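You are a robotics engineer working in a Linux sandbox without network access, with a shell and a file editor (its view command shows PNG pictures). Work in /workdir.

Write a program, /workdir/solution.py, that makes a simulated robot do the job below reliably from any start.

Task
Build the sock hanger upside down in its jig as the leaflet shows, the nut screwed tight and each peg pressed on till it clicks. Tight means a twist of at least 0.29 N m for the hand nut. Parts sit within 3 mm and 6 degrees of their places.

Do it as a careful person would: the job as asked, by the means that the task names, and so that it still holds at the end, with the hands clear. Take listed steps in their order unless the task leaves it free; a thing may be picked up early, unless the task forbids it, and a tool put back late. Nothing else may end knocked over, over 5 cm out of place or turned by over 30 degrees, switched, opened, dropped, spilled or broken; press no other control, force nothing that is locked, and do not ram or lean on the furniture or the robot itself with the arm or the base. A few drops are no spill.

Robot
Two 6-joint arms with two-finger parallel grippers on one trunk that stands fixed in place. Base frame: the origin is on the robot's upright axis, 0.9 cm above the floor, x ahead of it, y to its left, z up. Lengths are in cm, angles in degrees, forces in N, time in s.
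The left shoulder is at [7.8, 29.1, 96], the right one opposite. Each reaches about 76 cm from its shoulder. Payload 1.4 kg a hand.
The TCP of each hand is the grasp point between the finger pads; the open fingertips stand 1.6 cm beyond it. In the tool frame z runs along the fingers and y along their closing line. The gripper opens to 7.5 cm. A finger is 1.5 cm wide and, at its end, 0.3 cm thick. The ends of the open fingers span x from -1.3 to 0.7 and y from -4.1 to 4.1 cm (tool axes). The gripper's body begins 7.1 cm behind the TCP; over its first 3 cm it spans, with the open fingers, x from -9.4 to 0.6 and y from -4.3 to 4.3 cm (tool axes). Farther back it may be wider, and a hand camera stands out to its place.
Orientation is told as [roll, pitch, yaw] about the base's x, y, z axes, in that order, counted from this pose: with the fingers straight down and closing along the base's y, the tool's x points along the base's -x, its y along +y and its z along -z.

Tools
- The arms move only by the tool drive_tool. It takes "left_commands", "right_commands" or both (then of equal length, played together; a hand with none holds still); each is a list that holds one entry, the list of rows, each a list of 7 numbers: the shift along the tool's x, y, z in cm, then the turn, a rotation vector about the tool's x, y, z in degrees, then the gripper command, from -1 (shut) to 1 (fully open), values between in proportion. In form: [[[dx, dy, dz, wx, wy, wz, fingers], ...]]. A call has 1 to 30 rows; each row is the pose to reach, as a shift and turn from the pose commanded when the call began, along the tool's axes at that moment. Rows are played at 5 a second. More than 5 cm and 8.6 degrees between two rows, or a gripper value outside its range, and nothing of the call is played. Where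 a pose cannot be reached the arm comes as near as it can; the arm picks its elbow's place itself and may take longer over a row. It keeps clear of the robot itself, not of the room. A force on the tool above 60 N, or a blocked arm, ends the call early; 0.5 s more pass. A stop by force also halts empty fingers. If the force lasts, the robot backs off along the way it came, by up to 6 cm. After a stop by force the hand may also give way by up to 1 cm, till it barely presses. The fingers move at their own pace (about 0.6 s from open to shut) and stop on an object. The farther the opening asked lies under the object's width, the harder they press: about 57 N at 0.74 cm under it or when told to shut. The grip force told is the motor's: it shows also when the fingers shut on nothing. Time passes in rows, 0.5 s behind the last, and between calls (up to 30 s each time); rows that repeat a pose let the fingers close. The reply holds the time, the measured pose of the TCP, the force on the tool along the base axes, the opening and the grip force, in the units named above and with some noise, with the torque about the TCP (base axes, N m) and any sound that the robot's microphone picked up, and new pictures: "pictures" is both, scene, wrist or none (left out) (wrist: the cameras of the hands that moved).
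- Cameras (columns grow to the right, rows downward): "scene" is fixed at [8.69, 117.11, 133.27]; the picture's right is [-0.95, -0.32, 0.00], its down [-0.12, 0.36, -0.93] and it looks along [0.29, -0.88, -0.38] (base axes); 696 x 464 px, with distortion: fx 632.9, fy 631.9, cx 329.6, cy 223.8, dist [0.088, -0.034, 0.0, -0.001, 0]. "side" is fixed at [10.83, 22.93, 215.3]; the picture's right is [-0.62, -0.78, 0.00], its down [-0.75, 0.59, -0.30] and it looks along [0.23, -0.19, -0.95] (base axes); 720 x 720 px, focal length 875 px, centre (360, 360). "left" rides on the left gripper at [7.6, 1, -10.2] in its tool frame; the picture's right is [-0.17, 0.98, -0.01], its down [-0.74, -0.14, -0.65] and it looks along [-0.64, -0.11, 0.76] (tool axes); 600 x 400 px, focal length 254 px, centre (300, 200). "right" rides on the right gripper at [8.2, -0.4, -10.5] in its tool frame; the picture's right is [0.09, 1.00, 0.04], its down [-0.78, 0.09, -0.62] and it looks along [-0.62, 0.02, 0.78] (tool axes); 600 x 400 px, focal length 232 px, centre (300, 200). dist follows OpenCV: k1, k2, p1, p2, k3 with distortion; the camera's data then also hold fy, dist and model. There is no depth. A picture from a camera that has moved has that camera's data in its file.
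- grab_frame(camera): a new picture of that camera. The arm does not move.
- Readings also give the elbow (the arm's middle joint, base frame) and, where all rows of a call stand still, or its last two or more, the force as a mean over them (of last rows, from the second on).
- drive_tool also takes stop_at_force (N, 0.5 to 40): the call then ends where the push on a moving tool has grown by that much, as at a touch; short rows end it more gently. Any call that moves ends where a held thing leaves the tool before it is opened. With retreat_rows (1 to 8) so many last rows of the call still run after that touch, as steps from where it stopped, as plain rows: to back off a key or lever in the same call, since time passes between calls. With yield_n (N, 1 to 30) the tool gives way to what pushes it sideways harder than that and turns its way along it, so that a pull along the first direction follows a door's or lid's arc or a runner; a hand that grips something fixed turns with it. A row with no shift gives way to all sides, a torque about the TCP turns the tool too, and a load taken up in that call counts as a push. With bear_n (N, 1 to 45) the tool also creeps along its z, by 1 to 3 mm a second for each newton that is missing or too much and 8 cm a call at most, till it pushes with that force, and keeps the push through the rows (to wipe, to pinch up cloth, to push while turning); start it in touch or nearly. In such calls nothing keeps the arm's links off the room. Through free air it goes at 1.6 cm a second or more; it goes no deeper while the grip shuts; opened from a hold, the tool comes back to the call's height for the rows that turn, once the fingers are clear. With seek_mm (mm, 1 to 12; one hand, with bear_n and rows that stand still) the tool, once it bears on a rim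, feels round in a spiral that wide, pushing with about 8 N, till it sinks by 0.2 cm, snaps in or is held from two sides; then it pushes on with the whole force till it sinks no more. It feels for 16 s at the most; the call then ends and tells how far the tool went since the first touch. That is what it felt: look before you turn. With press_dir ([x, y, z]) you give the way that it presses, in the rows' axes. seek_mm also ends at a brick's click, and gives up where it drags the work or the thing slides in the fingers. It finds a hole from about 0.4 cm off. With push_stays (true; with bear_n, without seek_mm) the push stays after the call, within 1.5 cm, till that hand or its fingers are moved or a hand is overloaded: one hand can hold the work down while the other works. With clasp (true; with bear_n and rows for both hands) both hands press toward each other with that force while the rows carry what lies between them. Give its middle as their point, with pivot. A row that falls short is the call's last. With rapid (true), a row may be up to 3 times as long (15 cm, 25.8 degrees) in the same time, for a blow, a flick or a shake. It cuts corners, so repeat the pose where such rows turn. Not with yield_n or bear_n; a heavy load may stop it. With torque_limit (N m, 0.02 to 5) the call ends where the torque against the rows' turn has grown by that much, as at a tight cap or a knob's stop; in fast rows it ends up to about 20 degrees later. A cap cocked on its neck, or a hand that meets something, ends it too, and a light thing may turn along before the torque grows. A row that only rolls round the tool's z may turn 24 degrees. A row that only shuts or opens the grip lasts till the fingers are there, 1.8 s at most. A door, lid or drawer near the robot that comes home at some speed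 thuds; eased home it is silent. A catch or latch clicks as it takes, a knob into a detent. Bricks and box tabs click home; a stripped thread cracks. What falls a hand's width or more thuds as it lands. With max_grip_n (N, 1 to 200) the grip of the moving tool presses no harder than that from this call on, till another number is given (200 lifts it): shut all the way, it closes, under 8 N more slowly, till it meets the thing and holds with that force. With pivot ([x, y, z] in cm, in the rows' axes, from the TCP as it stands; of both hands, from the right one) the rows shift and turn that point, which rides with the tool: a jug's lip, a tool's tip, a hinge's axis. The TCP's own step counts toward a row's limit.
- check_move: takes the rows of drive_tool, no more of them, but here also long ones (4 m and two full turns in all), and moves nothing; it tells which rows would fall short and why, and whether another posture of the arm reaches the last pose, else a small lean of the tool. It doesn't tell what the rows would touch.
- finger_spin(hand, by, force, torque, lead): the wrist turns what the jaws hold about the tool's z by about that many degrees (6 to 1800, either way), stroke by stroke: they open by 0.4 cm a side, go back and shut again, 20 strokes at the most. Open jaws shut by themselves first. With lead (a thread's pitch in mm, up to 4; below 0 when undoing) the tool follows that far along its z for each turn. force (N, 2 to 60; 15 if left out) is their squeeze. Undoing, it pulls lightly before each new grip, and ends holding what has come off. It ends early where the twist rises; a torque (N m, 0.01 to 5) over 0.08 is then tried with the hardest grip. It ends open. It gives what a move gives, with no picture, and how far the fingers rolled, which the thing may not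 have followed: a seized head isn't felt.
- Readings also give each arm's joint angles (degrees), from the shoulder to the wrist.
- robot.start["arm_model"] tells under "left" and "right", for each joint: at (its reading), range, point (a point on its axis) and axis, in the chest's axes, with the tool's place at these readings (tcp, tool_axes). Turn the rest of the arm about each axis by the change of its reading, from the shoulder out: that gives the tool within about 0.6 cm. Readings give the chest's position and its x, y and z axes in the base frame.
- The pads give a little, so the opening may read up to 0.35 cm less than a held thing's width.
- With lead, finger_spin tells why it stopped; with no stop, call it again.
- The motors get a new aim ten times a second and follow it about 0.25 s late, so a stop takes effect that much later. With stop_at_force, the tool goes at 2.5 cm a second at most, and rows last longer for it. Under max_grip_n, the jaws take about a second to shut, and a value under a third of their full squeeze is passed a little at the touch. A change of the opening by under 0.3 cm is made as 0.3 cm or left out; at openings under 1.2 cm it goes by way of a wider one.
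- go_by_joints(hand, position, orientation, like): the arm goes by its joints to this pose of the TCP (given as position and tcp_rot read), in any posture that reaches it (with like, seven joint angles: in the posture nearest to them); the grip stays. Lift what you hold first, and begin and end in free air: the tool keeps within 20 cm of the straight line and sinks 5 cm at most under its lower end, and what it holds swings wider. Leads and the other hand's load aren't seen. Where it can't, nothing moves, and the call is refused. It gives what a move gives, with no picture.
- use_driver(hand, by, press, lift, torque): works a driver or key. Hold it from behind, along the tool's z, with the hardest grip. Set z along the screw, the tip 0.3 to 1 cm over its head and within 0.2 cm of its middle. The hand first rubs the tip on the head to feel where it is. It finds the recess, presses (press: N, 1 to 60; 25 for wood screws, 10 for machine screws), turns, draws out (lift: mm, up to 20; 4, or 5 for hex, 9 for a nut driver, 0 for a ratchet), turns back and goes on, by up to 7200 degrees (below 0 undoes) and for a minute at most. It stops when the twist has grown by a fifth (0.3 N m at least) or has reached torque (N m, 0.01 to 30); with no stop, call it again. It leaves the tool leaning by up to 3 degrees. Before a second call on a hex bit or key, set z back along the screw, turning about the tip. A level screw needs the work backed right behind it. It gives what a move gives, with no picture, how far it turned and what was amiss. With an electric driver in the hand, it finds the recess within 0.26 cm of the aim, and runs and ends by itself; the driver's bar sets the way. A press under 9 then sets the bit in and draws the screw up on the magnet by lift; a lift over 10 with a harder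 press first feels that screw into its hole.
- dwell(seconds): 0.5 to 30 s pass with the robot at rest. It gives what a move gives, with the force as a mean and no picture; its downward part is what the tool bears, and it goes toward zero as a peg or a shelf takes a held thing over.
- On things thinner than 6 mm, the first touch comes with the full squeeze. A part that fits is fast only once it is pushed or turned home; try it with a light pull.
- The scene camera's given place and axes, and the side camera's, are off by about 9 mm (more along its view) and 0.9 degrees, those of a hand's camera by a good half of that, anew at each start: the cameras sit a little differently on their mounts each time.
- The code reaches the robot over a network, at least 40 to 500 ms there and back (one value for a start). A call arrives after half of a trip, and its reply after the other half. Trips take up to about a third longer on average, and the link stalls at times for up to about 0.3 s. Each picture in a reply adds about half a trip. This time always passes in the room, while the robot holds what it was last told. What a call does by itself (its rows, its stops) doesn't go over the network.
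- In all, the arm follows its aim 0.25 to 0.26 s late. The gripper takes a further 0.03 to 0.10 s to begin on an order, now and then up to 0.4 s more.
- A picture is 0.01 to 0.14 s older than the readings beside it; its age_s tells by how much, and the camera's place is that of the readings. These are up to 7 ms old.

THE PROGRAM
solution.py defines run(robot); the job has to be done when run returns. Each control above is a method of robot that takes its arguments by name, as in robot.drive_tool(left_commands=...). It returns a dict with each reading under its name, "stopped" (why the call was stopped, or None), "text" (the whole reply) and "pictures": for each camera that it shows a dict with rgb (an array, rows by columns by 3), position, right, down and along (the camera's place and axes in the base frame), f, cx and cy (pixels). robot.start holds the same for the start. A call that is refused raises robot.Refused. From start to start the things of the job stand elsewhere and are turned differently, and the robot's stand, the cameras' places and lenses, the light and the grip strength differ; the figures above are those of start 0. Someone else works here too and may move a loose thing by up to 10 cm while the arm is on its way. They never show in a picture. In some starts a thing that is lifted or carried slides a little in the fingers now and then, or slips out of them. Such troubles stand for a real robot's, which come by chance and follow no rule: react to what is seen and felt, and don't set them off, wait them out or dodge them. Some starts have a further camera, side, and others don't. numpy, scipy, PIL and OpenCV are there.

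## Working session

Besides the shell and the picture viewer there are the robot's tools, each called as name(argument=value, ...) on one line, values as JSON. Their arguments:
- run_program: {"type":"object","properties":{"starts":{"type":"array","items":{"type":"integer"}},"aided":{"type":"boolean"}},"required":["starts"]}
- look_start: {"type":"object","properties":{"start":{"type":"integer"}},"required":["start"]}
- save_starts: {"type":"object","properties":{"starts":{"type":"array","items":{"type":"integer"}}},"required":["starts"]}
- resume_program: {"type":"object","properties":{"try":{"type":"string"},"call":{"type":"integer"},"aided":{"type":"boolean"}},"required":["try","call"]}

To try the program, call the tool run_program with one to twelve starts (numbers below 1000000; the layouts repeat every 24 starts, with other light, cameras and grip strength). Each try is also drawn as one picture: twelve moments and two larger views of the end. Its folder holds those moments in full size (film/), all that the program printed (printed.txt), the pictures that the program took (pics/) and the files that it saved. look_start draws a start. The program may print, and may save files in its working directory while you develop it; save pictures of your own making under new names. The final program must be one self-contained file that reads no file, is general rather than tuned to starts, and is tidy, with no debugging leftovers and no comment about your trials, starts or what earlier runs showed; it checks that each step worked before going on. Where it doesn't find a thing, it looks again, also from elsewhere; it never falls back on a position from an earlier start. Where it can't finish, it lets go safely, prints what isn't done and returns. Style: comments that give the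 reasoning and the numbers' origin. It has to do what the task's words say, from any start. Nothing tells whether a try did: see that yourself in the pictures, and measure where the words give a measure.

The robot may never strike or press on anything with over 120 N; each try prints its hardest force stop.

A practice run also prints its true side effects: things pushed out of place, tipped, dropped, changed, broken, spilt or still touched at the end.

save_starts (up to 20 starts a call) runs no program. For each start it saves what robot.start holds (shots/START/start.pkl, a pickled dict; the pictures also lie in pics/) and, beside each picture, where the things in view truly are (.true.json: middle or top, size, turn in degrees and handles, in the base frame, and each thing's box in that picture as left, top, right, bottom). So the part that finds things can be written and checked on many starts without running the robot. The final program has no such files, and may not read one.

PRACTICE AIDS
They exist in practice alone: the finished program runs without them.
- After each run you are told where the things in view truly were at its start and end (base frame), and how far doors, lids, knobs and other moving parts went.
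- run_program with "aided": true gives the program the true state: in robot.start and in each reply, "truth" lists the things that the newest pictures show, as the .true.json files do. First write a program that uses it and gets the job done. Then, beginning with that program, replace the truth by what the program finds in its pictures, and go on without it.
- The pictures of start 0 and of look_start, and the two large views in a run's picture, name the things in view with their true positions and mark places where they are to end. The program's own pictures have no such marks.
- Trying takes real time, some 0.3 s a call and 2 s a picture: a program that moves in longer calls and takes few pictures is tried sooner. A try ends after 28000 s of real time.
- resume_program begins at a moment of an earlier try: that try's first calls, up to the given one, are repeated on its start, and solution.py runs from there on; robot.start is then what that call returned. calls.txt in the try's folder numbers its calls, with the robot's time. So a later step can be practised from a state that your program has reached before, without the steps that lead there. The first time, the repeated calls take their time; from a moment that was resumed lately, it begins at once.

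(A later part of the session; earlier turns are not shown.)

```bash
cd /workdir && wc -l src/* dev/*
```

```text
   143 src/10_geom.py
   105 src/20_shape.py
    60 src/25_kit.py
   269 src/30_vision.py
   175 src/35_estimator.py
   241 src/40_hand.py
   137 src/50_cell.py
   351 src/55_find.py
   200 src/60_plan.py
   174 src/65_handling.py
   109 src/70_job.py
    95 src/90_dbg.py
   859 dev/alltruth.pkl
    26 dev/base0.py
    63 dev/base1.py
    12 dev/build.py
     3 dev/ck.py
     0 dev/dims.json
   104 dev/dims.py
    11 dev/dims_it.py
   123 dev/exp1.py
    70 dev/exp1_run.py
    28 dev/exp2.py
    14 dev/exp3.py
    30 dev/exp_truth.py
   113 dev/explore1.py
    35 dev/finger_ba.py
    35 dev/fitcal.py
     7 dev/lib.py
    19 dev/mont.py
    14 dev/offline.py
    26 dev/ortho.py
    10 dev/plot.py
    11 dev/run1.py
     8 dev/showlog.py
     3 dev/story.sh
     6 dev/sub.py
    37 dev/t_find.py
    14 dev/t_fingers.py
     3 dev/unpick.py
    11 dev/v.py
  3754 total
```

```bash
cd /workdir && cat src/10_geom.py src/25_kit.py
```

```text
import contextlib
import functools
import itertools
import math

import cv2
import numpy as np
from scipy import ndimage
from scipy.spatial.transform import Rotation

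cv2.setNumThreads(1)

# ---------------------------------------------------------------------------
# Geometry. Lengths are in cm and angles in degrees; poses are 4 x 4 matrices.
# ---------------------------------------------------------------------------

X, Y, Z = np.eye(3)
RAD = math.pi / 180
DOWN = np.diag([-1.0, 1.0, -1.0])  # the tool's axes with the fingers straight down


def turn(vector):
    """The rotation matrix of a rotation vector."""
    return cv2.Rodrigues(np.asarray(vector, float) * RAD)[0]


def turn_of(matrix):
    """The rotation vector of a rotation matrix."""
    return Rotation.from_matrix(matrix).as_rotvec(degrees=True)


def pose(position=(0, 0, 0), axes=np.eye(3)):
    out = np.eye(4)
    out[:3, :3], out[:3, 3] = axes, position
    return out


def inverse(frame):
    return pose(-frame[:3, :3].T @ frame[:3, 3], frame[:3, :3].T)


def apply(frame, points):
    return np.asarray(points, float) @ frame[:3, :3].T + frame[:3, 3]


def nudged(frame, shift, spin=(0, 0, 0)):
    """A pose shifted, and turned about its own origin, along the outer axes."""
    return pose(frame[:3, 3] + shift, turn(spin) @ frame[:3, :3])


def norm(vector):
    return np.linalg.norm(vector, axis=-1)


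def unit(vector):
    return vector / (norm(vector)[..., None] + 1e-12)


def skew(v):
    return np.array([[0, -v[2], v[1]], [v[2], 0, -v[0]], [-v[1], v[0], 0]])


def heading(vector):
    return math.atan2(vector[1], vector[0]) / RAD


def angle_between(a, b):
    return math.acos(np.clip(unit(a) @ unit(b), -1, 1)) / RAD


def swing(a, b):
    """The smallest rotation vector that lays direction a on direction b."""
    return unit(np.cross(a, b)) * angle_between(a, b)


def ramp(value, zero, one):
    return np.clip((value - zero) / (one - zero), 0, 1)


# ---------------------------------------------------------------------------
# The arms' kinematics. The link lengths are those of robot.start["arm_model"].
# Joints are counted alike for both arms: all zero with the upper arm upright
# and the forearm and the fingers pointing ahead.
# ---------------------------------------------------------------------------

MOUNT = {"left": np.array([6.0, 30.0, 96.0]), "right": np.array([6.0, -30.0, 96.0])}
SHOULDER, UPPER_ARM, FOREARM, WRIST = 2.0, 26.4, np.array([24.5, 0.0, 6.0]), 7.4
MAX_SPAN = 51.2  # from the shoulder to the wrist's first joint
WRIST_TO_TCP = np.array([4.4, 0.0, 16.63])
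TOOL_AT_ZERO = np.array([[0, 0, 1.0], [0, 1, 0], [-1, 0, 0]])
JOINT_MIN = np.array([-140.0, -88, -64, -88, -88, -118])  # the elbow's is 12 degrees short of straight
JOINT_MAX = np.array([140.0, 118, 85, 88, 88, 118])


def chain(side, joints):
    """The TCP's pose, and a point on and the direction of each joint's axis."""
    yaw = turn(Z * joints[0])
    shoulder = MOUNT[side] + yaw[:, 0] * SHOULDER
    link = yaw @ turn(Y * joints[1])
    elbow = shoulder + link[:, 2] * UPPER_ARM
    link = link @ turn(Y * joints[2])
    cuff = elbow + link @ FOREARM
    pitch = link @ turn(Y * joints[3])
    wrist = cuff + pitch[:, 0] * WRIST
    link = pitch @ turn(Z * joints[4])
    tool = link @ turn(X * joints[5]) @ TOOL_AT_ZERO
    points = np.array([MOUNT[side], shoulder, elbow, cuff, wrist, wrist])
    axes = np.array([Z, yaw[:, 1], yaw[:, 1], yaw[:, 1], pitch[:, 2], link[:, 0]])
    return pose(wrist + tool @ WRIST_TO_TCP, tool), points, axes


def jacobian(side, joints, point):
    """Shift of a point that rides with the tool, and the tool's turn, per degree of each joint."""
    _, points, axes = chain(side, joints)
    return np.vstack([np.cross(axes, point - points).T * RAD, axes.T])


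def solve_joints(side, tools):
    """Closed-form inverse kinematics, elbow up, for one pose or many. Out of reach, it falls short."""
    axes = tools[..., :3, :3]
    x, y, z = np.moveaxis(tools[..., :3, 3] - axes @ WRIST_TO_TCP - MOUNT[side], -1, 0)
    yaw = np.arctan2(y, x)
    first, second, third = np.moveaxis(axes @ TOOL_AT_ZERO.T, (-2, -1), (0, 1))
    ahead, aside = np.cos(yaw) * first + np.sin(yaw) * second, np.cos(yaw) * second - np.sin(yaw) * first
    pitch = np.arctan2(-third[0], ahead[0])
    out, up = np.hypot(x, y) - SHOULDER - WRIST * np.cos(pitch), z + WRIST * np.sin(pitch)
    upper, fore, span = UPPER_ARM, norm(FOREARM), np.minimum(np.hypot(out, up), MAX_SPAN)
    shoulder = np.arctan2(out, up) - np.arccos(np.clip((upper**2 + span**2 - fore**2) / (2 * upper * span), -1, 1))
    elbow = np.arcsin(np.clip((upper**2 + fore**2 - span**2) / (2 * upper * fore), -1, 1)) + math.asin(FOREARM[2] / fore)
    return np.stack([yaw, shoulder, elbow, pitch - shoulder - elbow,
                     np.arcsin(np.clip(aside[0], -1, 1)), np.arctan2(-aside[2], aside[1])], -1) / RAD


def joint_room(joints):
    """How far the nearest joint is from its end; a nearly straight elbow, which steers badly, counts less."""
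    return np.minimum((joints - JOINT_MIN - (0, 0, 8, 0, 0, 0)) * (1, 1, 0.5, 1, 1, 1), JOINT_MAX - joints).min(-1)


def tool_axes(yaw, tilt):
    """Fingers closing level, leaning out by tilt (camera side down) toward the heading yaw."""
    return turn(Z * yaw) @ turn(-Y * tilt) @ DOWN


# ---------------------------------------------------------------------------
# The kit. Its dimensions were measured in close pictures from many sides, at
# the size at which a hanger arm is 14.4 cm long; the estimator finds the size
# of the kit at hand. Each part has its origin in the middle of its foot and z
# upward, as it will sit in the hanger.
# ---------------------------------------------------------------------------

PLATE = 0.8  # thickness of the jig's base and of the pin board
DECK = 7.6  # height of the jig's posts and of the hub's plate, on which the arms lie
PIN_RADIUS, PIN_HEIGHT, SCREW_HEIGHT = 2.86, 1.05, 3.1  # on the hub
ARM_HALF_WIDTH, ARM_HEIGHT, ARM_HOLE, ARM_STUDS = 0.75, 1.07, -6.065, {"yellow": -0.765, "blue": 5.98}
DISC_RADIUS, DISC_HEIGHT = 2.76, 0.8
NUT_RADIUS, NUT_HEIGHT = 1.31, 1.54
PEG_RADIUS, PEG_LENGTH = 0.805, 5.33
STUD_RADIUS, STUD_HEIGHT = 0.27, 0.91
LEAFLET_LEAN = 29
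TABLE_GUESS = 74.0  # a usual table; it only starts the search, and the cameras find the true height


def stud(foot, x=0.0, y=0.0, height=STUD_HEIGHT, radius=STUD_RADIUS):
    return lathe([(radius, foot), (radius, foot + height)], x, y, 12)


PEG_JAW = ([(0.46, 1.27), (0.74, 1.27), (0.57, 3.08), (0.21, 3.08)],
           [(0, 3.08), (0.57, 3.08), (0.635, 4.2), (0.32, PEG_LENGTH), (0, 4.98)])
SHAPES = {
    "jig": Shape([solid @ turn(Z * 45).T for solid in (box(-12.97, 12.97, -12.97, 12.97, 0, PLATE),
                                                       box(-3.81, 3.81, -3.81, 3.81, PLATE, 7.05))]
                 + four_times(box(9.7, 15.39, -1.1, 1.1, PLATE, DECK)), 0.6),
    "hub": Shape([lathe([(4.63, -0.39), (4.63, 0)], sides=64), lathe([(0.86, 0), (0.86, ARM_HEIGHT)]),
                  stud(ARM_HEIGHT, height=SCREW_HEIGHT - ARM_HEIGHT, radius=0.36)]
                 + four_times(stud(0, PIN_RADIUS, height=PIN_HEIGHT))
                 + four_times(box(1.95, 4.42, 0.845, 1.1, 0, 0.62)) + four_times(box(1.95, 4.42, -1.1, -0.845, 0, 0.62)),
                 0.27),
    "board": Shape([box(-8.15, 8.15, -8.15, 8.15, 0, PLATE)]
                   + [stud(PLATE, x, y, 0.7, 0.245) for x in (-5.48, 0, 5.48) for y in (-5.48, 0, 5.48)], 0.47),
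    "leaflet": Shape([box(0, 0.3, -21, 21, 0, 30) @ turn(Y * LEAFLET_LEAN).T], 1.0),
    "arm": Shape([box(-7.2, 7.2, -ARM_HALF_WIDTH, ARM_HALF_WIDTH, 0, ARM_HEIGHT)]
                 + [stud(ARM_HEIGHT, x) for x in ARM_STUDS.values()], 0.27, [circle(0.34, ARM_HEIGHT, ARM_HOLE, sides=12)]),
    "disc": Shape([lathe([(DISC_RADIUS, 0), (DISC_RADIUS, DISC_HEIGHT)], sides=48)], 0.27,
                  [circle(0.41, DISC_HEIGHT, sides=12)]),
    "nut": Shape([lathe([(NUT_RADIUS, 0), (NUT_RADIUS, 1.3), (1.17, NUT_HEIGHT)]), stud(NUT_HEIGHT)], 0.19),
    "peg": Shape([lathe([(PEG_RADIUS, 0), (PEG_RADIUS, 1.27)])]
                 + [slab([(side * x, z) for x, z in outline], 0.578) for side in (1, -1) for outline in PEG_JAW], 0.17),
}
CLOUDS = {kind: SHAPES[kind].cloud(0.5) for kind in ("arm", "disc", "nut", "peg")}

# The robot's own shapes, measured the same way. A finger's origin lies on its pad, level with the TCP.
FINGER_TIP, FINGER_WAIST = (-0.7, 0.54, 0, 0.283, 1.58), (-2.93, 0.535, 0.066, 0.75, -1.06)
FINGER_ROOT, FINGER_END = (-5.9, 0.595, 0.329, 2.337, -4.975), (-5.9, 0.595, 0.37, 2.52, -6.2)
PALM = Shape([box(-9.4, 0.7, -7, 7, -9, -5.7)], 5)  # as far as it hides things from its camera
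SHELF = Shape([box(-9, 15, -42.5, 42.5, 79, 87.5), lathe([(5, 87), (5, 150)])], 5)  # the arms stand on it


@functools.lru_cache(64)
def fingers_at(gap):
    solids = frustum(FINGER_TIP, FINGER_WAIST), frustum(FINGER_WAIST, FINGER_ROOT, FINGER_END)
    return Shape([(solid + Y * gap / 2) * (1, side, 1) for side in (1, -1) for solid in solids], 0.27)
```

```bash
cd /workdir && cat src/40_hand.py
```

```text
# ---------------------------------------------------------------------------
# A hand: its motion, its readings and the room that it takes up
# ---------------------------------------------------------------------------

class Setback(Exception):
    """A step did not work; the job looks again and tries anew."""


def tool_reading(reply, side):
    axes = Rotation.from_euler("xyz", reply[side + "_tcp_rot"], degrees=True).as_matrix()
    return pose(reply[side + "_position"], axes @ DOWN)


def finger_points():
    """Points on the +y finger, each with the room it wants: little at the tip, which the camera guides."""
    out = []
    for z in (1.58, 1.15, 0.6, 0.0, -0.6, -1.3, -2.2, -3.1, -4.0, -5.3, -6.3):
        far = np.interp(z, (-5.3, -4.0, -1.06, 1.58), (-9.4, -5.6, -2.93, -0.7))
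        inner, outer = (np.interp(z, (-5.0, -1.06, 1.58), ys) for ys in ((0.33, 0.07, 0.0), (2.4, 0.75, 0.28)))
        room = np.interp(z, (-5.3, 0.0, 1.58), (0.7, 0.3, 0.22))
        out += [(x, y, z, room) for x in np.linspace(far, 0.55, 3 if z > 1 else 5 if z > -1 else 8) for y in (inner, outer)]
    return np.array(out)


def body_points(camera):
    """The same for the gripper's body, its motor, and the camera on its rod; round parts count as balls."""
    palm = [(x, y, z, 0.8) for x in np.linspace(-9.4, 0.6, 8) for y in np.linspace(-4.3, 4.3, 7) for z in (-7.1, -9.3)]
    motor = [(x, y, z, 1.0) for z in range(-20, -9, 2) for x, y, _ in circle(3.0, 0, -4.4, sides=10)]
    middle = camera[:3, 3] - camera[:3, 2]
    cube = [(*(middle + camera[:3, :3] @ corner), 1.2) for corner in itertools.product((-1.2, 0, 1.2), repeat=3)]
    rod = [(x, middle[1], middle[2], 1.8) for x in np.linspace(0, middle[0], 6)]
    return np.array(palm + motor + cube + rod)


class Hand:
    OPEN = 7.5
    # Measured on the robot: a joint trails its command by about this much before friction lets it
    # move, downward and upward, and this is its stiffness in N cm per degree.
    LEAD = np.array([[-0.4, -1.6, -1.3, -1.4, -1.0, -0.95], [0.35, 1.3, 1.15, 1.2, 1.05, 0.9]])
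    STIFFNESS = np.array([80, 80, 80, 10, 10, 10]) * 100 * RAD
    PULSE_GAIN = np.array([0.25, 0.5, 0.5, 0.38, 0.28, 0.38])  # the share of a one-row pulse, beyond the lead, that it follows
    PULSE_SCATTER = np.array([0.09, 0.25, 0.25, 0.14, 0.08, 0.1])
    FINGER_POINTS = finger_points()

    def __init__(self, robot, side, estimator):
        self.robot, self.side, self.estimator = robot, side, estimator
        view = robot.start["pictures"][side]
        u, _, v = np.linalg.svd(np.transpose([view["right"], view["down"], view["along"]]))
        self.model = estimator.add_arm(side, inverse(tool_reading(robot.start, side)) @ pose(view["position"], u @ v))
        self.gains = white_balance(view["rgb"])
        self.fingers = Thing("fingers", fingers_at(self.OPEN), "dark", pose(), self.model, False)
        self.palm = Thing("palm", PALM, "dark", pose(), self.model, False)
        self.body = body_points(self.model.bracket)
        self.park = np.array([60 if side == "left" else -60, -12, 14, 80, 0, 0.0])  # folded, out to its side
        self.berth = Thing("berth", PALM, "dark", chain(side, self.park)[0], scales=False)
        self.lead, self.held, self.opening, self.strayed = self.LEAD.copy(), None, self.OPEN, False
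        self.threshold = 1.2 * self.LEAD  # the pulse that just moves a joint
        self.read(robot.start)
        self.aim = self.model.joints.copy()

    @property
    def parked(self):
        return np.abs(self.model.links - self.park).max() < 8

    def read(self, reply):
        self.reply, self.gap = reply, reply[self.side + "_finger_gap"]
        self.estimator.arm_moved(self.model, solve_joints(self.side, tool_reading(reply, self.side)))
        self.fingers.shape = fingers_at(self.gap)
        log_call(self, reply)  #DBG

    def points(self, links, gap):
        """The tool's pose at these joint angles, points on the hand and forearm, and the room each wants."""
        tool, pivots, axes = chain(self.side, links)
        finger = self.FINGER_POINTS + (0, gap / 2, 0, 0)
        local = np.vstack([finger, finger * (1, -1, 1, 1), self.body])
        balls = np.vstack([pivots[4], pivots[4] + 5 * axes[4], np.linspace(pivots[2], pivots[3], 5)])
        skin = (balls[:, None] + 4 * np.vstack([np.eye(3), -np.eye(3)])).reshape(-1, 3)
        points = apply(self.model.mount, np.vstack([apply(tool, local[:, :3]), skin]))
        return self.model.mount @ tool, points, np.append(local[:, 3], np.full(len(skin), 1.5))

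    def play(self, aims, opening=None, picture=False, pace=1.0, **options):
        """Command a series of motor angles, in rows short enough for the robot."""
        self.opening = self.opening if opening is None else min(opening, self.OPEN)
        steps = []
        for last, aim in zip([self.aim, *aims], aims):
            for count in itertools.count(1):
                between = np.linspace(last, aim, count + 1)
                tools = [chain(self.side, joints)[0] for joints in between]
                moves = [inverse(a) @ b for a, b in zip(tools, tools[1:])]
                if all(norm(m[:3, 3]) < 4.7 * pace and np.trace(m) > 2 + 2 * math.cos(7.8 * pace * RAD) for m in moves):
                    break
            steps += zip(between[1:], tools[1:])
        while steps:
            start, rows = inverse(chain(self.side, self.aim)[0]), []
            while steps and len(rows) < 30 and (not rows or norm(rows[-1][3:6]) < 100):
                self.aim, tool = steps.pop(0)
                move = start @ tool
                rows.append([float(value) for value in (*move[:3, 3], *turn_of(move[:3, :3]), 2 * self.opening / self.OPEN - 1)])
            if picture and not steps:
                options["pictures"] = "wrist"
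            self.read(self.robot.drive_tool(**{self.side + "_commands": [rows]}, **options))
            if self.reply["stopped"] or "out of reach" in self.reply["text"]:
                self.aim, self.strayed = self.model.joints.copy(), True
                raise Setback(f"the {self.side} arm stopped: {self.reply['stopped'] or 'out of reach'}")

    def resync(self):
        """After a stop the commanded pose is unknown; an absolute move to where the hand is makes it known."""
        if self.strayed:
            self.aim, self.strayed = self.model.joints.copy(), False
            self.read(self.robot.go_by_joints(hand=self.side, position=self.reply[self.side + "_position"],
                                              orientation=self.reply[self.side + "_tcp_rot"]))

    def follow(self, path, share=1.0, **options):
        """Take the joints along a path of true angles, leading each by what its friction holds back."""
        before = last = self.model.joints
        lead, aims = self.aim - before, []
        for links in path:
            joints = self.model.joints_for(links)
            step = joints - last
            # A joint that is to rest gets half its lead, so that the motors' noise doesn't shift it.
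            lead, former = np.where(np.abs(step) > 0.05, share * np.where(step > 0, self.lead[1], self.lead[0]), lead / 2), lead
            if not aims or np.abs(lead - former).max() > 1.5:
                aims.append(last + 0.8 * lead)
            aims.append(joints + lead)
            last = joints
        aims = list(np.clip(aims, JOINT_MIN, JOINT_MAX))
        final = np.abs(aims[-1] - aims[-2]).max()
        if final > 3:  # slow down at the end, or the arm would coast past
            aims.insert(-1, aims[-1] + (aims[-2] - aims[-1]) / final)
        self.play(aims, **options)
        went = self.model.joints - before
        log_lead(self, went, step)  #DBG
        for joint in np.flatnonzero((went * np.sign(step) > 0.25) & (np.abs(step) > 0.25)):
            way = int(step[joint] > 0)
            usual = self.LEAD[way, joint]
            seen = np.clip((self.aim - self.model.joints)[joint], usual - 0.7, usual + 0.7)
            self.lead[way, joint] += 0.3 * (seen - self.lead[way, joint])

    def move(self, tool, **options):
        """Move the tool straight to a pose."""
        start = self.model.pose
        shift, spin = tool[:3, 3] - start[:3, 3], turn_of(tool[:3, :3] @ start[:3, :3].T)
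        count = int(max(norm(shift) / 2.5, norm(spin) / 7)) + 1
        self.follow([self.model.links_for(nudged(start, shift * k / count, spin * k / count))
                     for k in range(1, count + 1)], **options)

    def settle(self, tool, point=Z, within=0.07, tries=3):
        """Correct by the readings till a point of the tool is where the pose puts it; height counts half."""
        for _ in range(tries):
            if norm((apply(tool, point) - apply(self.model.pose, point)) * (1, 1, 0.5)) < within:
                break
            self.move(tool, share=0.9)

    def pulse(self, wanted):
        """Make small steps by a short pulse, which the joints follow only in part: that is finer than a steady command."""
        before, way = self.model.joints, ((wanted > 0).astype(int), np.arange(6))
        share = ramp(np.abs(wanted), 0.02, 0.06)
        self.play([before + share * self.threshold[way] + wanted / self.PULSE_GAIN, before + wanted + self.lead.mean(0)])
        short = wanted - (self.model.joints - before)
        self.threshold[way] += share * np.clip(0.4 * short / self.PULSE_GAIN, -0.3, 0.3)
        self.threshold = self.LEAD * np.clip(self.threshold / self.LEAD, 0.6, 2.4)
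        dbg('     pulse want', wanted, 'got', self.model.joints - before)  #DBG

    def lift(self, step):
        """Raise the hand a little by the shoulder alone; friction holds the other joints just where they are."""
        before = self.model.joints
        aim = before + self.lead.mean(0)
        aim[1] = before[1] + self.lead[0, 1] - step
        self.play([aim])
        self.lead[0, 1] += 0.6 * (np.clip((aim - self.model.joints)[1], -3.5, -0.8) - self.lead[0, 1])

    def line_up(self, point, target):
        """Bring a point of the tool to where the shoulder alone will let it down on the target."""
        for count in range(10):
            at = apply(self.model.pose, point)
            rates = jacobian(self.side, self.model.links, at)[:3]
            landing = np.eye(3)[:2] - np.outer(rates[:2, 1] / rates[2, 1], Z)
            miss, effects = landing @ (target - at), landing @ rates
            dbg('     line', -miss, 'air %.2f' % (at - target)[2])  #DBG
            options = []
            for pair in map(list, itertools.combinations((0, 2, 3, 4, 5), 2)):
                wanted = np.zeros(6)
                wanted[pair] = np.linalg.lstsq(effects[:, pair], miss, rcond=0.03)[0]
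                scatter = (self.PULSE_SCATTER * ramp(np.abs(wanted), 0.02, 0.06) + 0.3 * np.abs(wanted)) * norm(effects.T)
                options.append((norm(np.hstack([scatter, miss - effects @ wanted, 0.05 * wanted])), wanted))
            wanted = min(options, key=lambda option: option[0])[1]
            wanted /= max(1, norm(wanted))
            air = (at - target)[2] + min(rates[2] @ wanted, 0)
            if air < 0.1:
                self.lift((air - 0.3) / rates[2, 1])
            elif norm(miss) > 0.03 + 0.003 * count:
                self.pulse(wanted)
            else:
                break

    def shaken(self, aim, strength):
        """Rows that shake the wrist about a command: that frees its friction, so a part can centre itself."""
        return [aim + strength * self.LEAD[1] * (0, 0, 0, pitch, swivel, pitch) for pitch, swivel in
                ((1, 0), (-1, 1), (1, -1), (-1, 1), (0, -1), (0, 0))]

    def land(self, point, target):
        """Let a point of the tool down by the shoulder, till it bears on the target or has dropped past it."""
        at = apply(self.model.pose, point)
        middle = self.model.joints + self.lead.mean(0)
        down = np.eye(6)[1] * (self.lead[1, 1] + ((target - at)[2] - 0.7) / jacobian(self.side, self.model.links, at)[2, 1])
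        # The wrist leans against the landing, but by less than would move it in the air.
        brace = np.clip(self.push_offset(at, -Z * 2), 0.6 * self.lead[0], 0.6 * self.lead[1]) * (0, 0, 0, 1, 1, 1)
        self.play([middle + 0.5 * down, middle + down, middle + down + brace] + self.shaken(middle + down + brace, 1.5), picture=True)

    def sink(self, point, force, depth, strength):
        """Push a point of the tool straight down with a light force, shaking the wrist."""
        step = self.model.links_for(nudged(self.model.pose, -Z * depth)) - self.model.links
        lead = np.where(step > 0, self.lead[1], self.lead[0]) * ramp(np.abs(step), 0, 0.2) * (0, 1, 1, 0.5, 0, 0)
        aim = self.model.joints + step + lead + self.push_offset(apply(self.model.pose, point), -Z * force)
        self.play([aim] + self.shaken(aim, strength), picture=True)

    def push_offset(self, point, force):
        """How far beyond their angles the joints must be commanded to press with a force at a point."""
        return jacobian(self.side, self.model.links, point)[:3].T @ force / RAD / self.STIFFNESS

    def relax(self):
        """Command the joints to where they are, so that they push no more."""
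        self.resync()
        self.play([self.model.joints + self.lead.mean(0)])

    def rest(self):
        """A stop of the other arm sets this one's command to its readings too; so make it that already."""
        self.resync()
        if np.abs(self.aim - self.model.joints).max() > 0.3:
            self.play([self.model.joints])

    def grip(self, opening, picture=False):
        self.play([self.aim] * 2, opening, picture)

    def picture(self):
        data = self.reply["pictures"].get(self.side) or self.robot.grab_frame(camera=self.side)["pictures"][self.side]
        picture = Picture(data, self.gains, self.model)
        picture.hidden = picture.mask([self.fingers, self.palm], 1.0, 3)
        return picture
```

```bash
cd /workdir && cat src/50_cell.py src/60_plan.py
```

```text
# ---------------------------------------------------------------------------
# The workplace: what stands where, keeping that up to date, and moving in it
# ---------------------------------------------------------------------------

PARTS = ("arm", "disc", "nut", "peg")


def crowding(room):
    """The cost of passing a thing with this share of the wanted room."""
    return math.inf if room < 0.4 else max(0.0, 1 / room**2 - 0.25)


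class Workplace:
    def __init__(self, robot):
        self.estimator = Estimator()
        self.things = self.estimator.things
        self.hands = [Hand(robot, side, self.estimator) for side in ("left", "right")]
        self.shelf = Thing("shelf", SHELF, "dark", pose(), scales=False)
        self.jig = self.hub = None

    @property
    def scale(self):
        return self.estimator.scale

    @property
    def table(self):
        return self.jig.position[2]

    def other(self, hand):
        return self.hands[hand is self.hands[0]]

    def screens(self):
        """All that can hide a thing from a camera."""
        return self.things + [self.shelf] + [piece for hand in self.hands for piece in (hand.fingers, hand.palm)]

    def fit(self, hand, picture, thing, slack=np.zeros((6, 6)), guess=()):
        fit = self.estimator.fit(hand.model, picture, thing, self.screens(), slack, guess)
        log_fit(hand, picture, fit)  #DBG
        return fit

    def track(self, hand, picture, thing, scatter=3, support=0.6):
        """Fit a known thing and believe the fit if it is sound; tells whether it was."""
        fit = self.fit(hand, picture, thing)
        sound = fit.support > support and fit.outline > 50 and fit.shown > 0.2 and fit.surprise < 6
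        if sound:
            self.estimator.believe(hand.model, fit, scatter)
        return sound

    def look(self, hand, things):
        picture = hand.picture()
        return [self.track(hand, picture, thing) for thing in things]

    def calibrate(self, hand):
        """Find a camera's place on its bracket from the fingers, seen wide open and nearly shut."""
        picture = hand.picture()
        fits = [self.fit(hand, picture, hand.fingers, guess=picture.pose[:3, 2] * depth) for depth in np.arange(-1.5, 1.6, 0.5)]
        best = max(fits, key=lambda fit: fit.support)
        if best.support > 0.6:  # weak evidence first: it only brings the guess near enough for the filter to be linear
            self.estimator.believe(hand.model, best, 30)
        self.track(hand, picture, hand.fingers)
        hand.grip(2.0, picture=True)
        self.look(hand, [hand.fingers])

    def cost_at(self, hand, links, gap, obstacles, load=None, margin=0.0):
        """How tight a posture is among the obstacles; load is a part and its pose in the tool."""
        tool, points, room = hand.points(links, gap)
        if load is not None:
            cloud = apply(tool @ load[1], CLOUDS[load[0].kind] * self.scale)
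            points, room = np.vstack([points, cloud]), np.append(room, np.full(len(cloud), 0.4))
        cost = crowding(((points[:, 2] - self.table - margin) / room).min())
        for thing in obstacles:
            size = self.scale if thing.scales else 1.0
            extra = margin + {"leaflet": 1.5, "shelf": 1.5, "berth": 10.0}.get(thing.kind, 0.0)  # these are known less well
            local = apply(inverse(thing.pose), points) / size
            near = norm(local - thing.shape.middle) < thing.shape.radius + 2 * room + extra
            if near.any() and cost < math.inf:
                gaps = thing.shape.distances(local[near], 4 + extra) * size - extra
                loose = thing.kind in PARTS and not thing.mounted
                # A loose part may be brushed, though not trodden on.
                cost += min(crowding((gaps / room[near]).min()), 7 - 40 * min(gaps.min(), 0) if loose else math.inf)
        return cost

    def obstacles(self, hand, but=None):
        return [thing for thing in self.things if thing.holder is None and thing is not but] + [
            self.shelf, self.other(hand).berth]

    def route(self, hand, goal, gap):
        """A path of joint angles from where the hand is to the goal: as low as is clear of everything."""
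        obstacles, start = self.obstacles(hand), hand.model.links
        load = hand.held and (hand.held, hand.held.frame)
        inside = JOINT_MIN + 3, JOINT_MAX - 3

        def cost(links, margin=0.0):
            return self.cost_at(hand, links, gap, obstacles, load, margin)

        def climb(links, height, back):
            """Joint angles along a straight line up to a height above the table."""
            tool = chain(hand.side, links)[0]
            inward = unit((MOUNT[hand.side] - tool[:3, 3]) * (1, 1, 0))
            shift = Z * max(0, self.table + height - tool[2, 3]) + back * inward
            shares = np.linspace(0, 1, math.ceil(norm(shift) / 3.5) + 1)[1:]
            return [links] + [np.clip(solve_joints(hand.side, nudged(tool, shift * share)), *inside) for share in shares]

        ends = max(min(cost(start), 20), cost(goal))
        best = None
        for back, height in itertools.product((0, 5, -5), (0, 9, 13, 16, 19, 23, 27)):
            up, down = climb(start, height, back), climb(goal, height, back)[::-1]
            count = int((np.abs(down[0] - up[-1]) / (2, 2, 3, 4, 5, 8)).max()) + 2
            # At speed the hand strays from its path by up to 2 cm.
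            checks = itertools.chain((cost(links, 2.0 if count > 4 else 0.7) for links in np.linspace(up[-1], down[0], count)),
                                     (cost(links) - ends for way in (up, down[::-1]) for a, b in zip(way, way[1:])
                                      for links in np.linspace(a, b, 4)[1:]))
            worst = 0.0
            for value in checks:
                worst = max(worst, value)
                if worst >= (best[0] if best else math.inf):
                    break
            else:
                best = worst, up[1:] + down
                if worst < 0.01:
                    break
        if best is None:
            raise Setback(f"no clear way for the {hand.side} arm")
        return best[1]

    def travel(self, hand, goal, opening=None, picture=False):
        """Take a hand to these joint angles, after the other one has made room."""
        other = self.other(hand)
        if goal is not hand.park and not other.parked:
            self.travel(other, other.park)
        if goal is not hand.park:
            other.rest()
        hand.resync()
        path = self.route(hand, goal, hand.gap if opening is None else max(opening, hand.gap))
        hand.follow(path or [goal], opening=opening, picture=picture)


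# ---------------------------------------------------------------------------
# Planning. The arms reach far only with the fingers leaning outward, and a
# lying peg has to end upright, so one grip often can't take a part to its
# seat. Then the part is laid on a free spot and gripped anew, by either hand.
# ---------------------------------------------------------------------------

PAD = np.array([(x, 0, z) for z in np.arange(-0.5, 1.6, 0.1) for x in np.arange(0.5, -0.7 + 0.845 * (z - 1.58), -0.1)])
SPARE = 1.3  # the fingers open this much wider than a part
# A lying peg's level frame (x toward its jaws, z up) in its own, where x is the side that is up.
LYING = pose(axes=np.array([Z, -Y, X]).T)


class Grasp:
    """A tool pose in a part's frame, with the pads' patch between two heights centred on x."""

    def __init__(self, x, low, high, yaw, tilt, width, cost, final=True, frame=np.eye(4)):
        axes = tool_axes(yaw, tilt)
        pad = PAD @ axes.T
        lift = low - pad[:, 2].min() + 0.08
        middle = pad[pad[:, 2] + lift < high].mean(0)
        self.tool = frame @ pose((x - middle[0], -middle[1], lift), axes)
        self.width, self.final = width, final
        self.cost = cost + 0.4 * ((tilt - 10) / 40)**2
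        self.label = (x, low, yaw, tilt)  #DBG


def grasps_for(kind):
    tilts = (-32, -24, -12, 0, 12, 24, 34, 44)
    if kind == "arm":
        body = [Grasp(x, 0.22, ARM_HEIGHT, yaw, tilt, 2 * ARM_HALF_WIDTH, cost + 0.3 * (yaw != 0), abs(x) < 3)
                for x, cost in ((-2.4, 0), (0.6, 0.7), (-4.2, 1.5), (3.6, 1.5)) for yaw in (0, 180) for tilt in tilts]
        return body + [Grasp(ARM_STUDS["yellow"], ARM_HEIGHT + 0.15, ARM_HEIGHT + STUD_HEIGHT, yaw, tilt, 2 * STUD_RADIUS, 6, False)
                       for yaw in (-120, -90, -60, 60, 90, 120) for tilt in (20, 32, 44)]
    if kind == "peg":
        across = [Grasp(x, low, 0.6, yaw, tilt, 2 * PEG_RADIUS, cost, low < -0.3 and x > 2.5, LYING)
                  for x, low, cost in ((2.85, -0.47, 0), (3.7, -0.42, 1.0), (0.8, -0.55, 2.0), (2.6, 0.15, 6.0))
                  for yaw in (0, 180) for tilt in tilts + (-38, 48)]
        return across + [Grasp(PEG_LENGTH / 2, -0.32, 0.4, yaw, tilt, PEG_LENGTH, 3, False, LYING)
                         for yaw in (90, -90) for tilt in (0, 20, 34, 44)]
    width, high = (2 * DISC_RADIUS, DISC_HEIGHT) if kind == "disc" else (2 * NUT_RADIUS, 1.3)
    return [Grasp(0, 0.2 if kind == "disc" else 0.3, high, 0, tilt, width, 0) for tilt in tilts]


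GRASPS = {kind: grasps_for(kind) for kind in PARTS}


def all_round(frame, step=15):
    return [frame @ pose(axes=turn(Z * yaw)) for yaw in range(0, 360, step)]


def bearings(part):
    """The frames that a loose part's grasps may refer to: any for a round part; a peg's roll is left out."""
    if part.kind == "peg":
        along = part.pose[:3, 2]
        level = unit(np.cross(along, Z))
        return [pose(part.position, np.array([np.cross(level, along), level, along]).T)]
    return [part.pose] if part.kind == "arm" else all_round(part.pose)


class Leg:
    """One carry: a hand grips a part and takes it to a seat, or to a spot on the table if seat is None."""

    def __init__(self, cost, hand, part, bearing, grasp, end, seat):
        self.cost, self.hand, self.part, self.bearing = cost, hand, part, bearing
        self.grasp, self.end, self.seat = grasp, end, seat


class Planner:
    REGRIP = 4.0  # the cost of laying a part down on the way

    def __init__(self, place):
        self.place = place

    def spots(self, part):
        """Poses on the bare table, inside the ground that the kit was found on, with their costs."""
        place, scale = self.place, self.place.scale
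        free = np.zeros((240, 240), np.uint8)  # a map in centimetres with the robot in its middle
        cv2.fillConvexPoly(free, cv2.convexHull(np.int32(place.ground + 120.5)), 1)
        free = cv2.dilate(free, np.ones((3, 3), np.uint8))
        for thing in place.things:
            if thing is not part:
                for corners in thing.shape.corners:
                    cv2.fillConvexPoly(free, cv2.convexHull(np.int32(apply(thing.pose, corners * scale)[:, :2] + 120.5)), 0)
        free = cv2.distanceTransform(free, cv2.DIST_L2, 5)
        rest = {"peg": turn(Y * 3) @ LYING[:3, :3].T}.get(part.kind, np.eye(3))
        cloud = CLOUDS[part.kind] * scale
        grid = np.array(list(itertools.product(range(20, 70, 4), range(-68, 69, 4))))
        frames, costs = [], []
        for yaw in range(0, 360, 30):
            axes = turn(Z * yaw) @ rest
            points = cloud @ axes.T
            origins = grid - points[:, :2].mean(0)
            cells = np.int32(origins[:, None] + points[:, :2] + 120.5)
            for origin, room in zip(origins, free[cells[..., 1], cells[..., 0]].min(1)):
                if room > 1.9:
                    frames.append(pose((*origin, place.table - points[:, 2].min()), axes))
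                    costs.append(4 / min(room, 7))
        return frames, costs

    def cost_of(self, hand, tool, width, obstacles, rises):
        """The cost of coming down on a pose from above and shutting the fingers there."""
        worst = 0.0
        for rise, gap in [(0, width + SPARE), (0, width)] + [(rise, width + SPARE) for rise in rises]:
            links = hand.model.links_for(nudged(tool, Z * rise))
            if joint_room(hand.model.joints_for(links)) < 2:
                return math.inf
            worst = max(worst, self.place.cost_at(hand, links, min(gap, hand.OPEN), obstacles))
            if worst == math.inf:
                break
        return worst

    def spot_for(self, hand):
        """A pose of the tool that lays the held part on the table, however it sits in the fingers."""
        part = hand.held
        frames, costs = self.spots(part)
        grip = inverse(part.frame)
        if part.kind == "peg":  # any side of it may be up
            grip = pose(axes=turn(-Z * heading(-grip[:3, 2]))) @ grip
        tools = np.reshape(frames, (-1, 4, 4)) @ grip
        room = joint_room(hand.model.links_for(tools))
        order = np.argsort(costs + 6 / np.clip(room, 0.01, 25) + norm(tools[:, :3, 3] - part.position) / 40)[:40]
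        totals = [self.cost_of(hand, tools[k], hand.gap, self.place.obstacles(hand), (3.5,)) + rank / 20 for rank, k in enumerate(order)]
        return tools[order[np.argmin(totals)]]

    def plan(self, part, seats, relays, ghosts=(), direct=True):
        """The first leg of the cheapest way to one of the seats, or None.

        Costs start as reach alone; the costly check for room is made only for what lies on the best way so far.
        """
        place = self.place
        starts = bearings(part)
        goals = [(seat, frame) for seat in seats
                 for frame in ([seat.pose(place.scale)] if part.kind == "arm" else all_round(seat.pose(place.scale)))]
        spots, spot_costs = self.spots(part) if relays else ([], [])
        frames = np.array(starts + [frame for _, frame in goals] + spots)
        is_start, is_goal = np.arange(len(starts)), len(starts) + np.arange(len(goals))
        is_spot = np.arange(is_goal[-1] + 1, len(frames))
        grasps = GRASPS[part.kind]
        grips = list(itertools.product(place.hands, grasps))
        tools = frames[:, None] @ np.array([grasp.tool for grasp in grasps])
        links = np.concatenate([hand.model.links_for(tools) for hand in place.hands], 1)
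        room = joint_room(links)
        costs = np.where(room < 2, np.inf, 6 / np.clip(room, 2, 25) + 1.5 * ramp(np.abs(links[..., 4]), 45, 80))
        costs += [grasp.cost / 2 for _, grasp in grips]
        costs[is_goal] += [0 if grasp.final else np.inf for _, grasp in grips]
        costs[is_spot] += np.reshape(spot_costs, (-1, 1))
        unchecked = np.ones(costs.shape, bool)
        for count in range(600):
            # The longer the search, the more it favours what it has checked already.
            way = self.cheapest(costs + unchecked * (0.5 + 0.04 * count), is_start, is_goal, is_spot, direct)
            if way is None:
                return None
            fresh = [step for step in way if unchecked[step]]
            if not fresh:
                (start, grip), (end, _) = way[:2]
                hand, grasp = grips[grip]
                total = sum(costs[step] for step in way) + self.REGRIP * (len(way) / 2 - 1)
                seat = goals[end - len(starts)][0] if len(way) == 2 else None
                self.way = [(grips[g][0].side[0], grips[g][1].label, frames[f][:2, 3].round(), round(float(costs[f, g]), 1)) for f, g in way]  #DBG
                return Leg(total, hand, part, start, grasp, frames[end] @ grasp.tool, seat)
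            for frame, grip in fresh:
                hand, grasp = grips[grip]
                obstacles = place.obstacles(hand, part) + ([] if frame in is_goal else list(ghosts))
                costs[frame, grip] += self.cost_of(hand, frames[frame] @ grasp.tool, grasp.width * place.scale, obstacles, (1.5, 3.5))
                unchecked[frame, grip] = False
        return None

    def cheapest(self, costs, starts, goals, spots, direct):
        """The cheapest chain of (frame, grip) pairs from a start to a goal, with up to three regrips."""
        grips = np.arange(costs.shape[1])
        first, last = starts[costs[starts].argmin(0)], goals[costs[goals].argmin(0)]
        to_go, stages, best, way = costs[last, grips], [], math.inf, None
        for regrips in range(4 if len(spots) else 1):
            if regrips:
                onward = costs[spots] + to_go
                via = costs[spots] + onward.min(1)[:, None] + self.REGRIP
                to_go = via.min(0)
                stages.insert(0, (via.argmin(0), onward.argmin(1)))
            totals = costs[first, grips] + to_go
            if totals.min() < best and (regrips or direct):
                best, grip = totals.min(), totals.argmin()
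                way = [(first[grip], grip)]
                for spot_of, grip_of in stages:
                    spot = spot_of[grip]
                    way += [(spots[spot], grip), (spots[spot], grip_of[spot])]
                    grip = grip_of[spot]
                way.append((last[grip], grip))
        return way


class Seat:
    """A part's place on the thing that carries it."""

    def __init__(self, base, frame):
        self.base, self.frame, self.part = base, frame, None

    def pose(self, scale):
        return self.base.pose @ pose(self.frame[:3, 3] * scale, self.frame[:3, :3])
```

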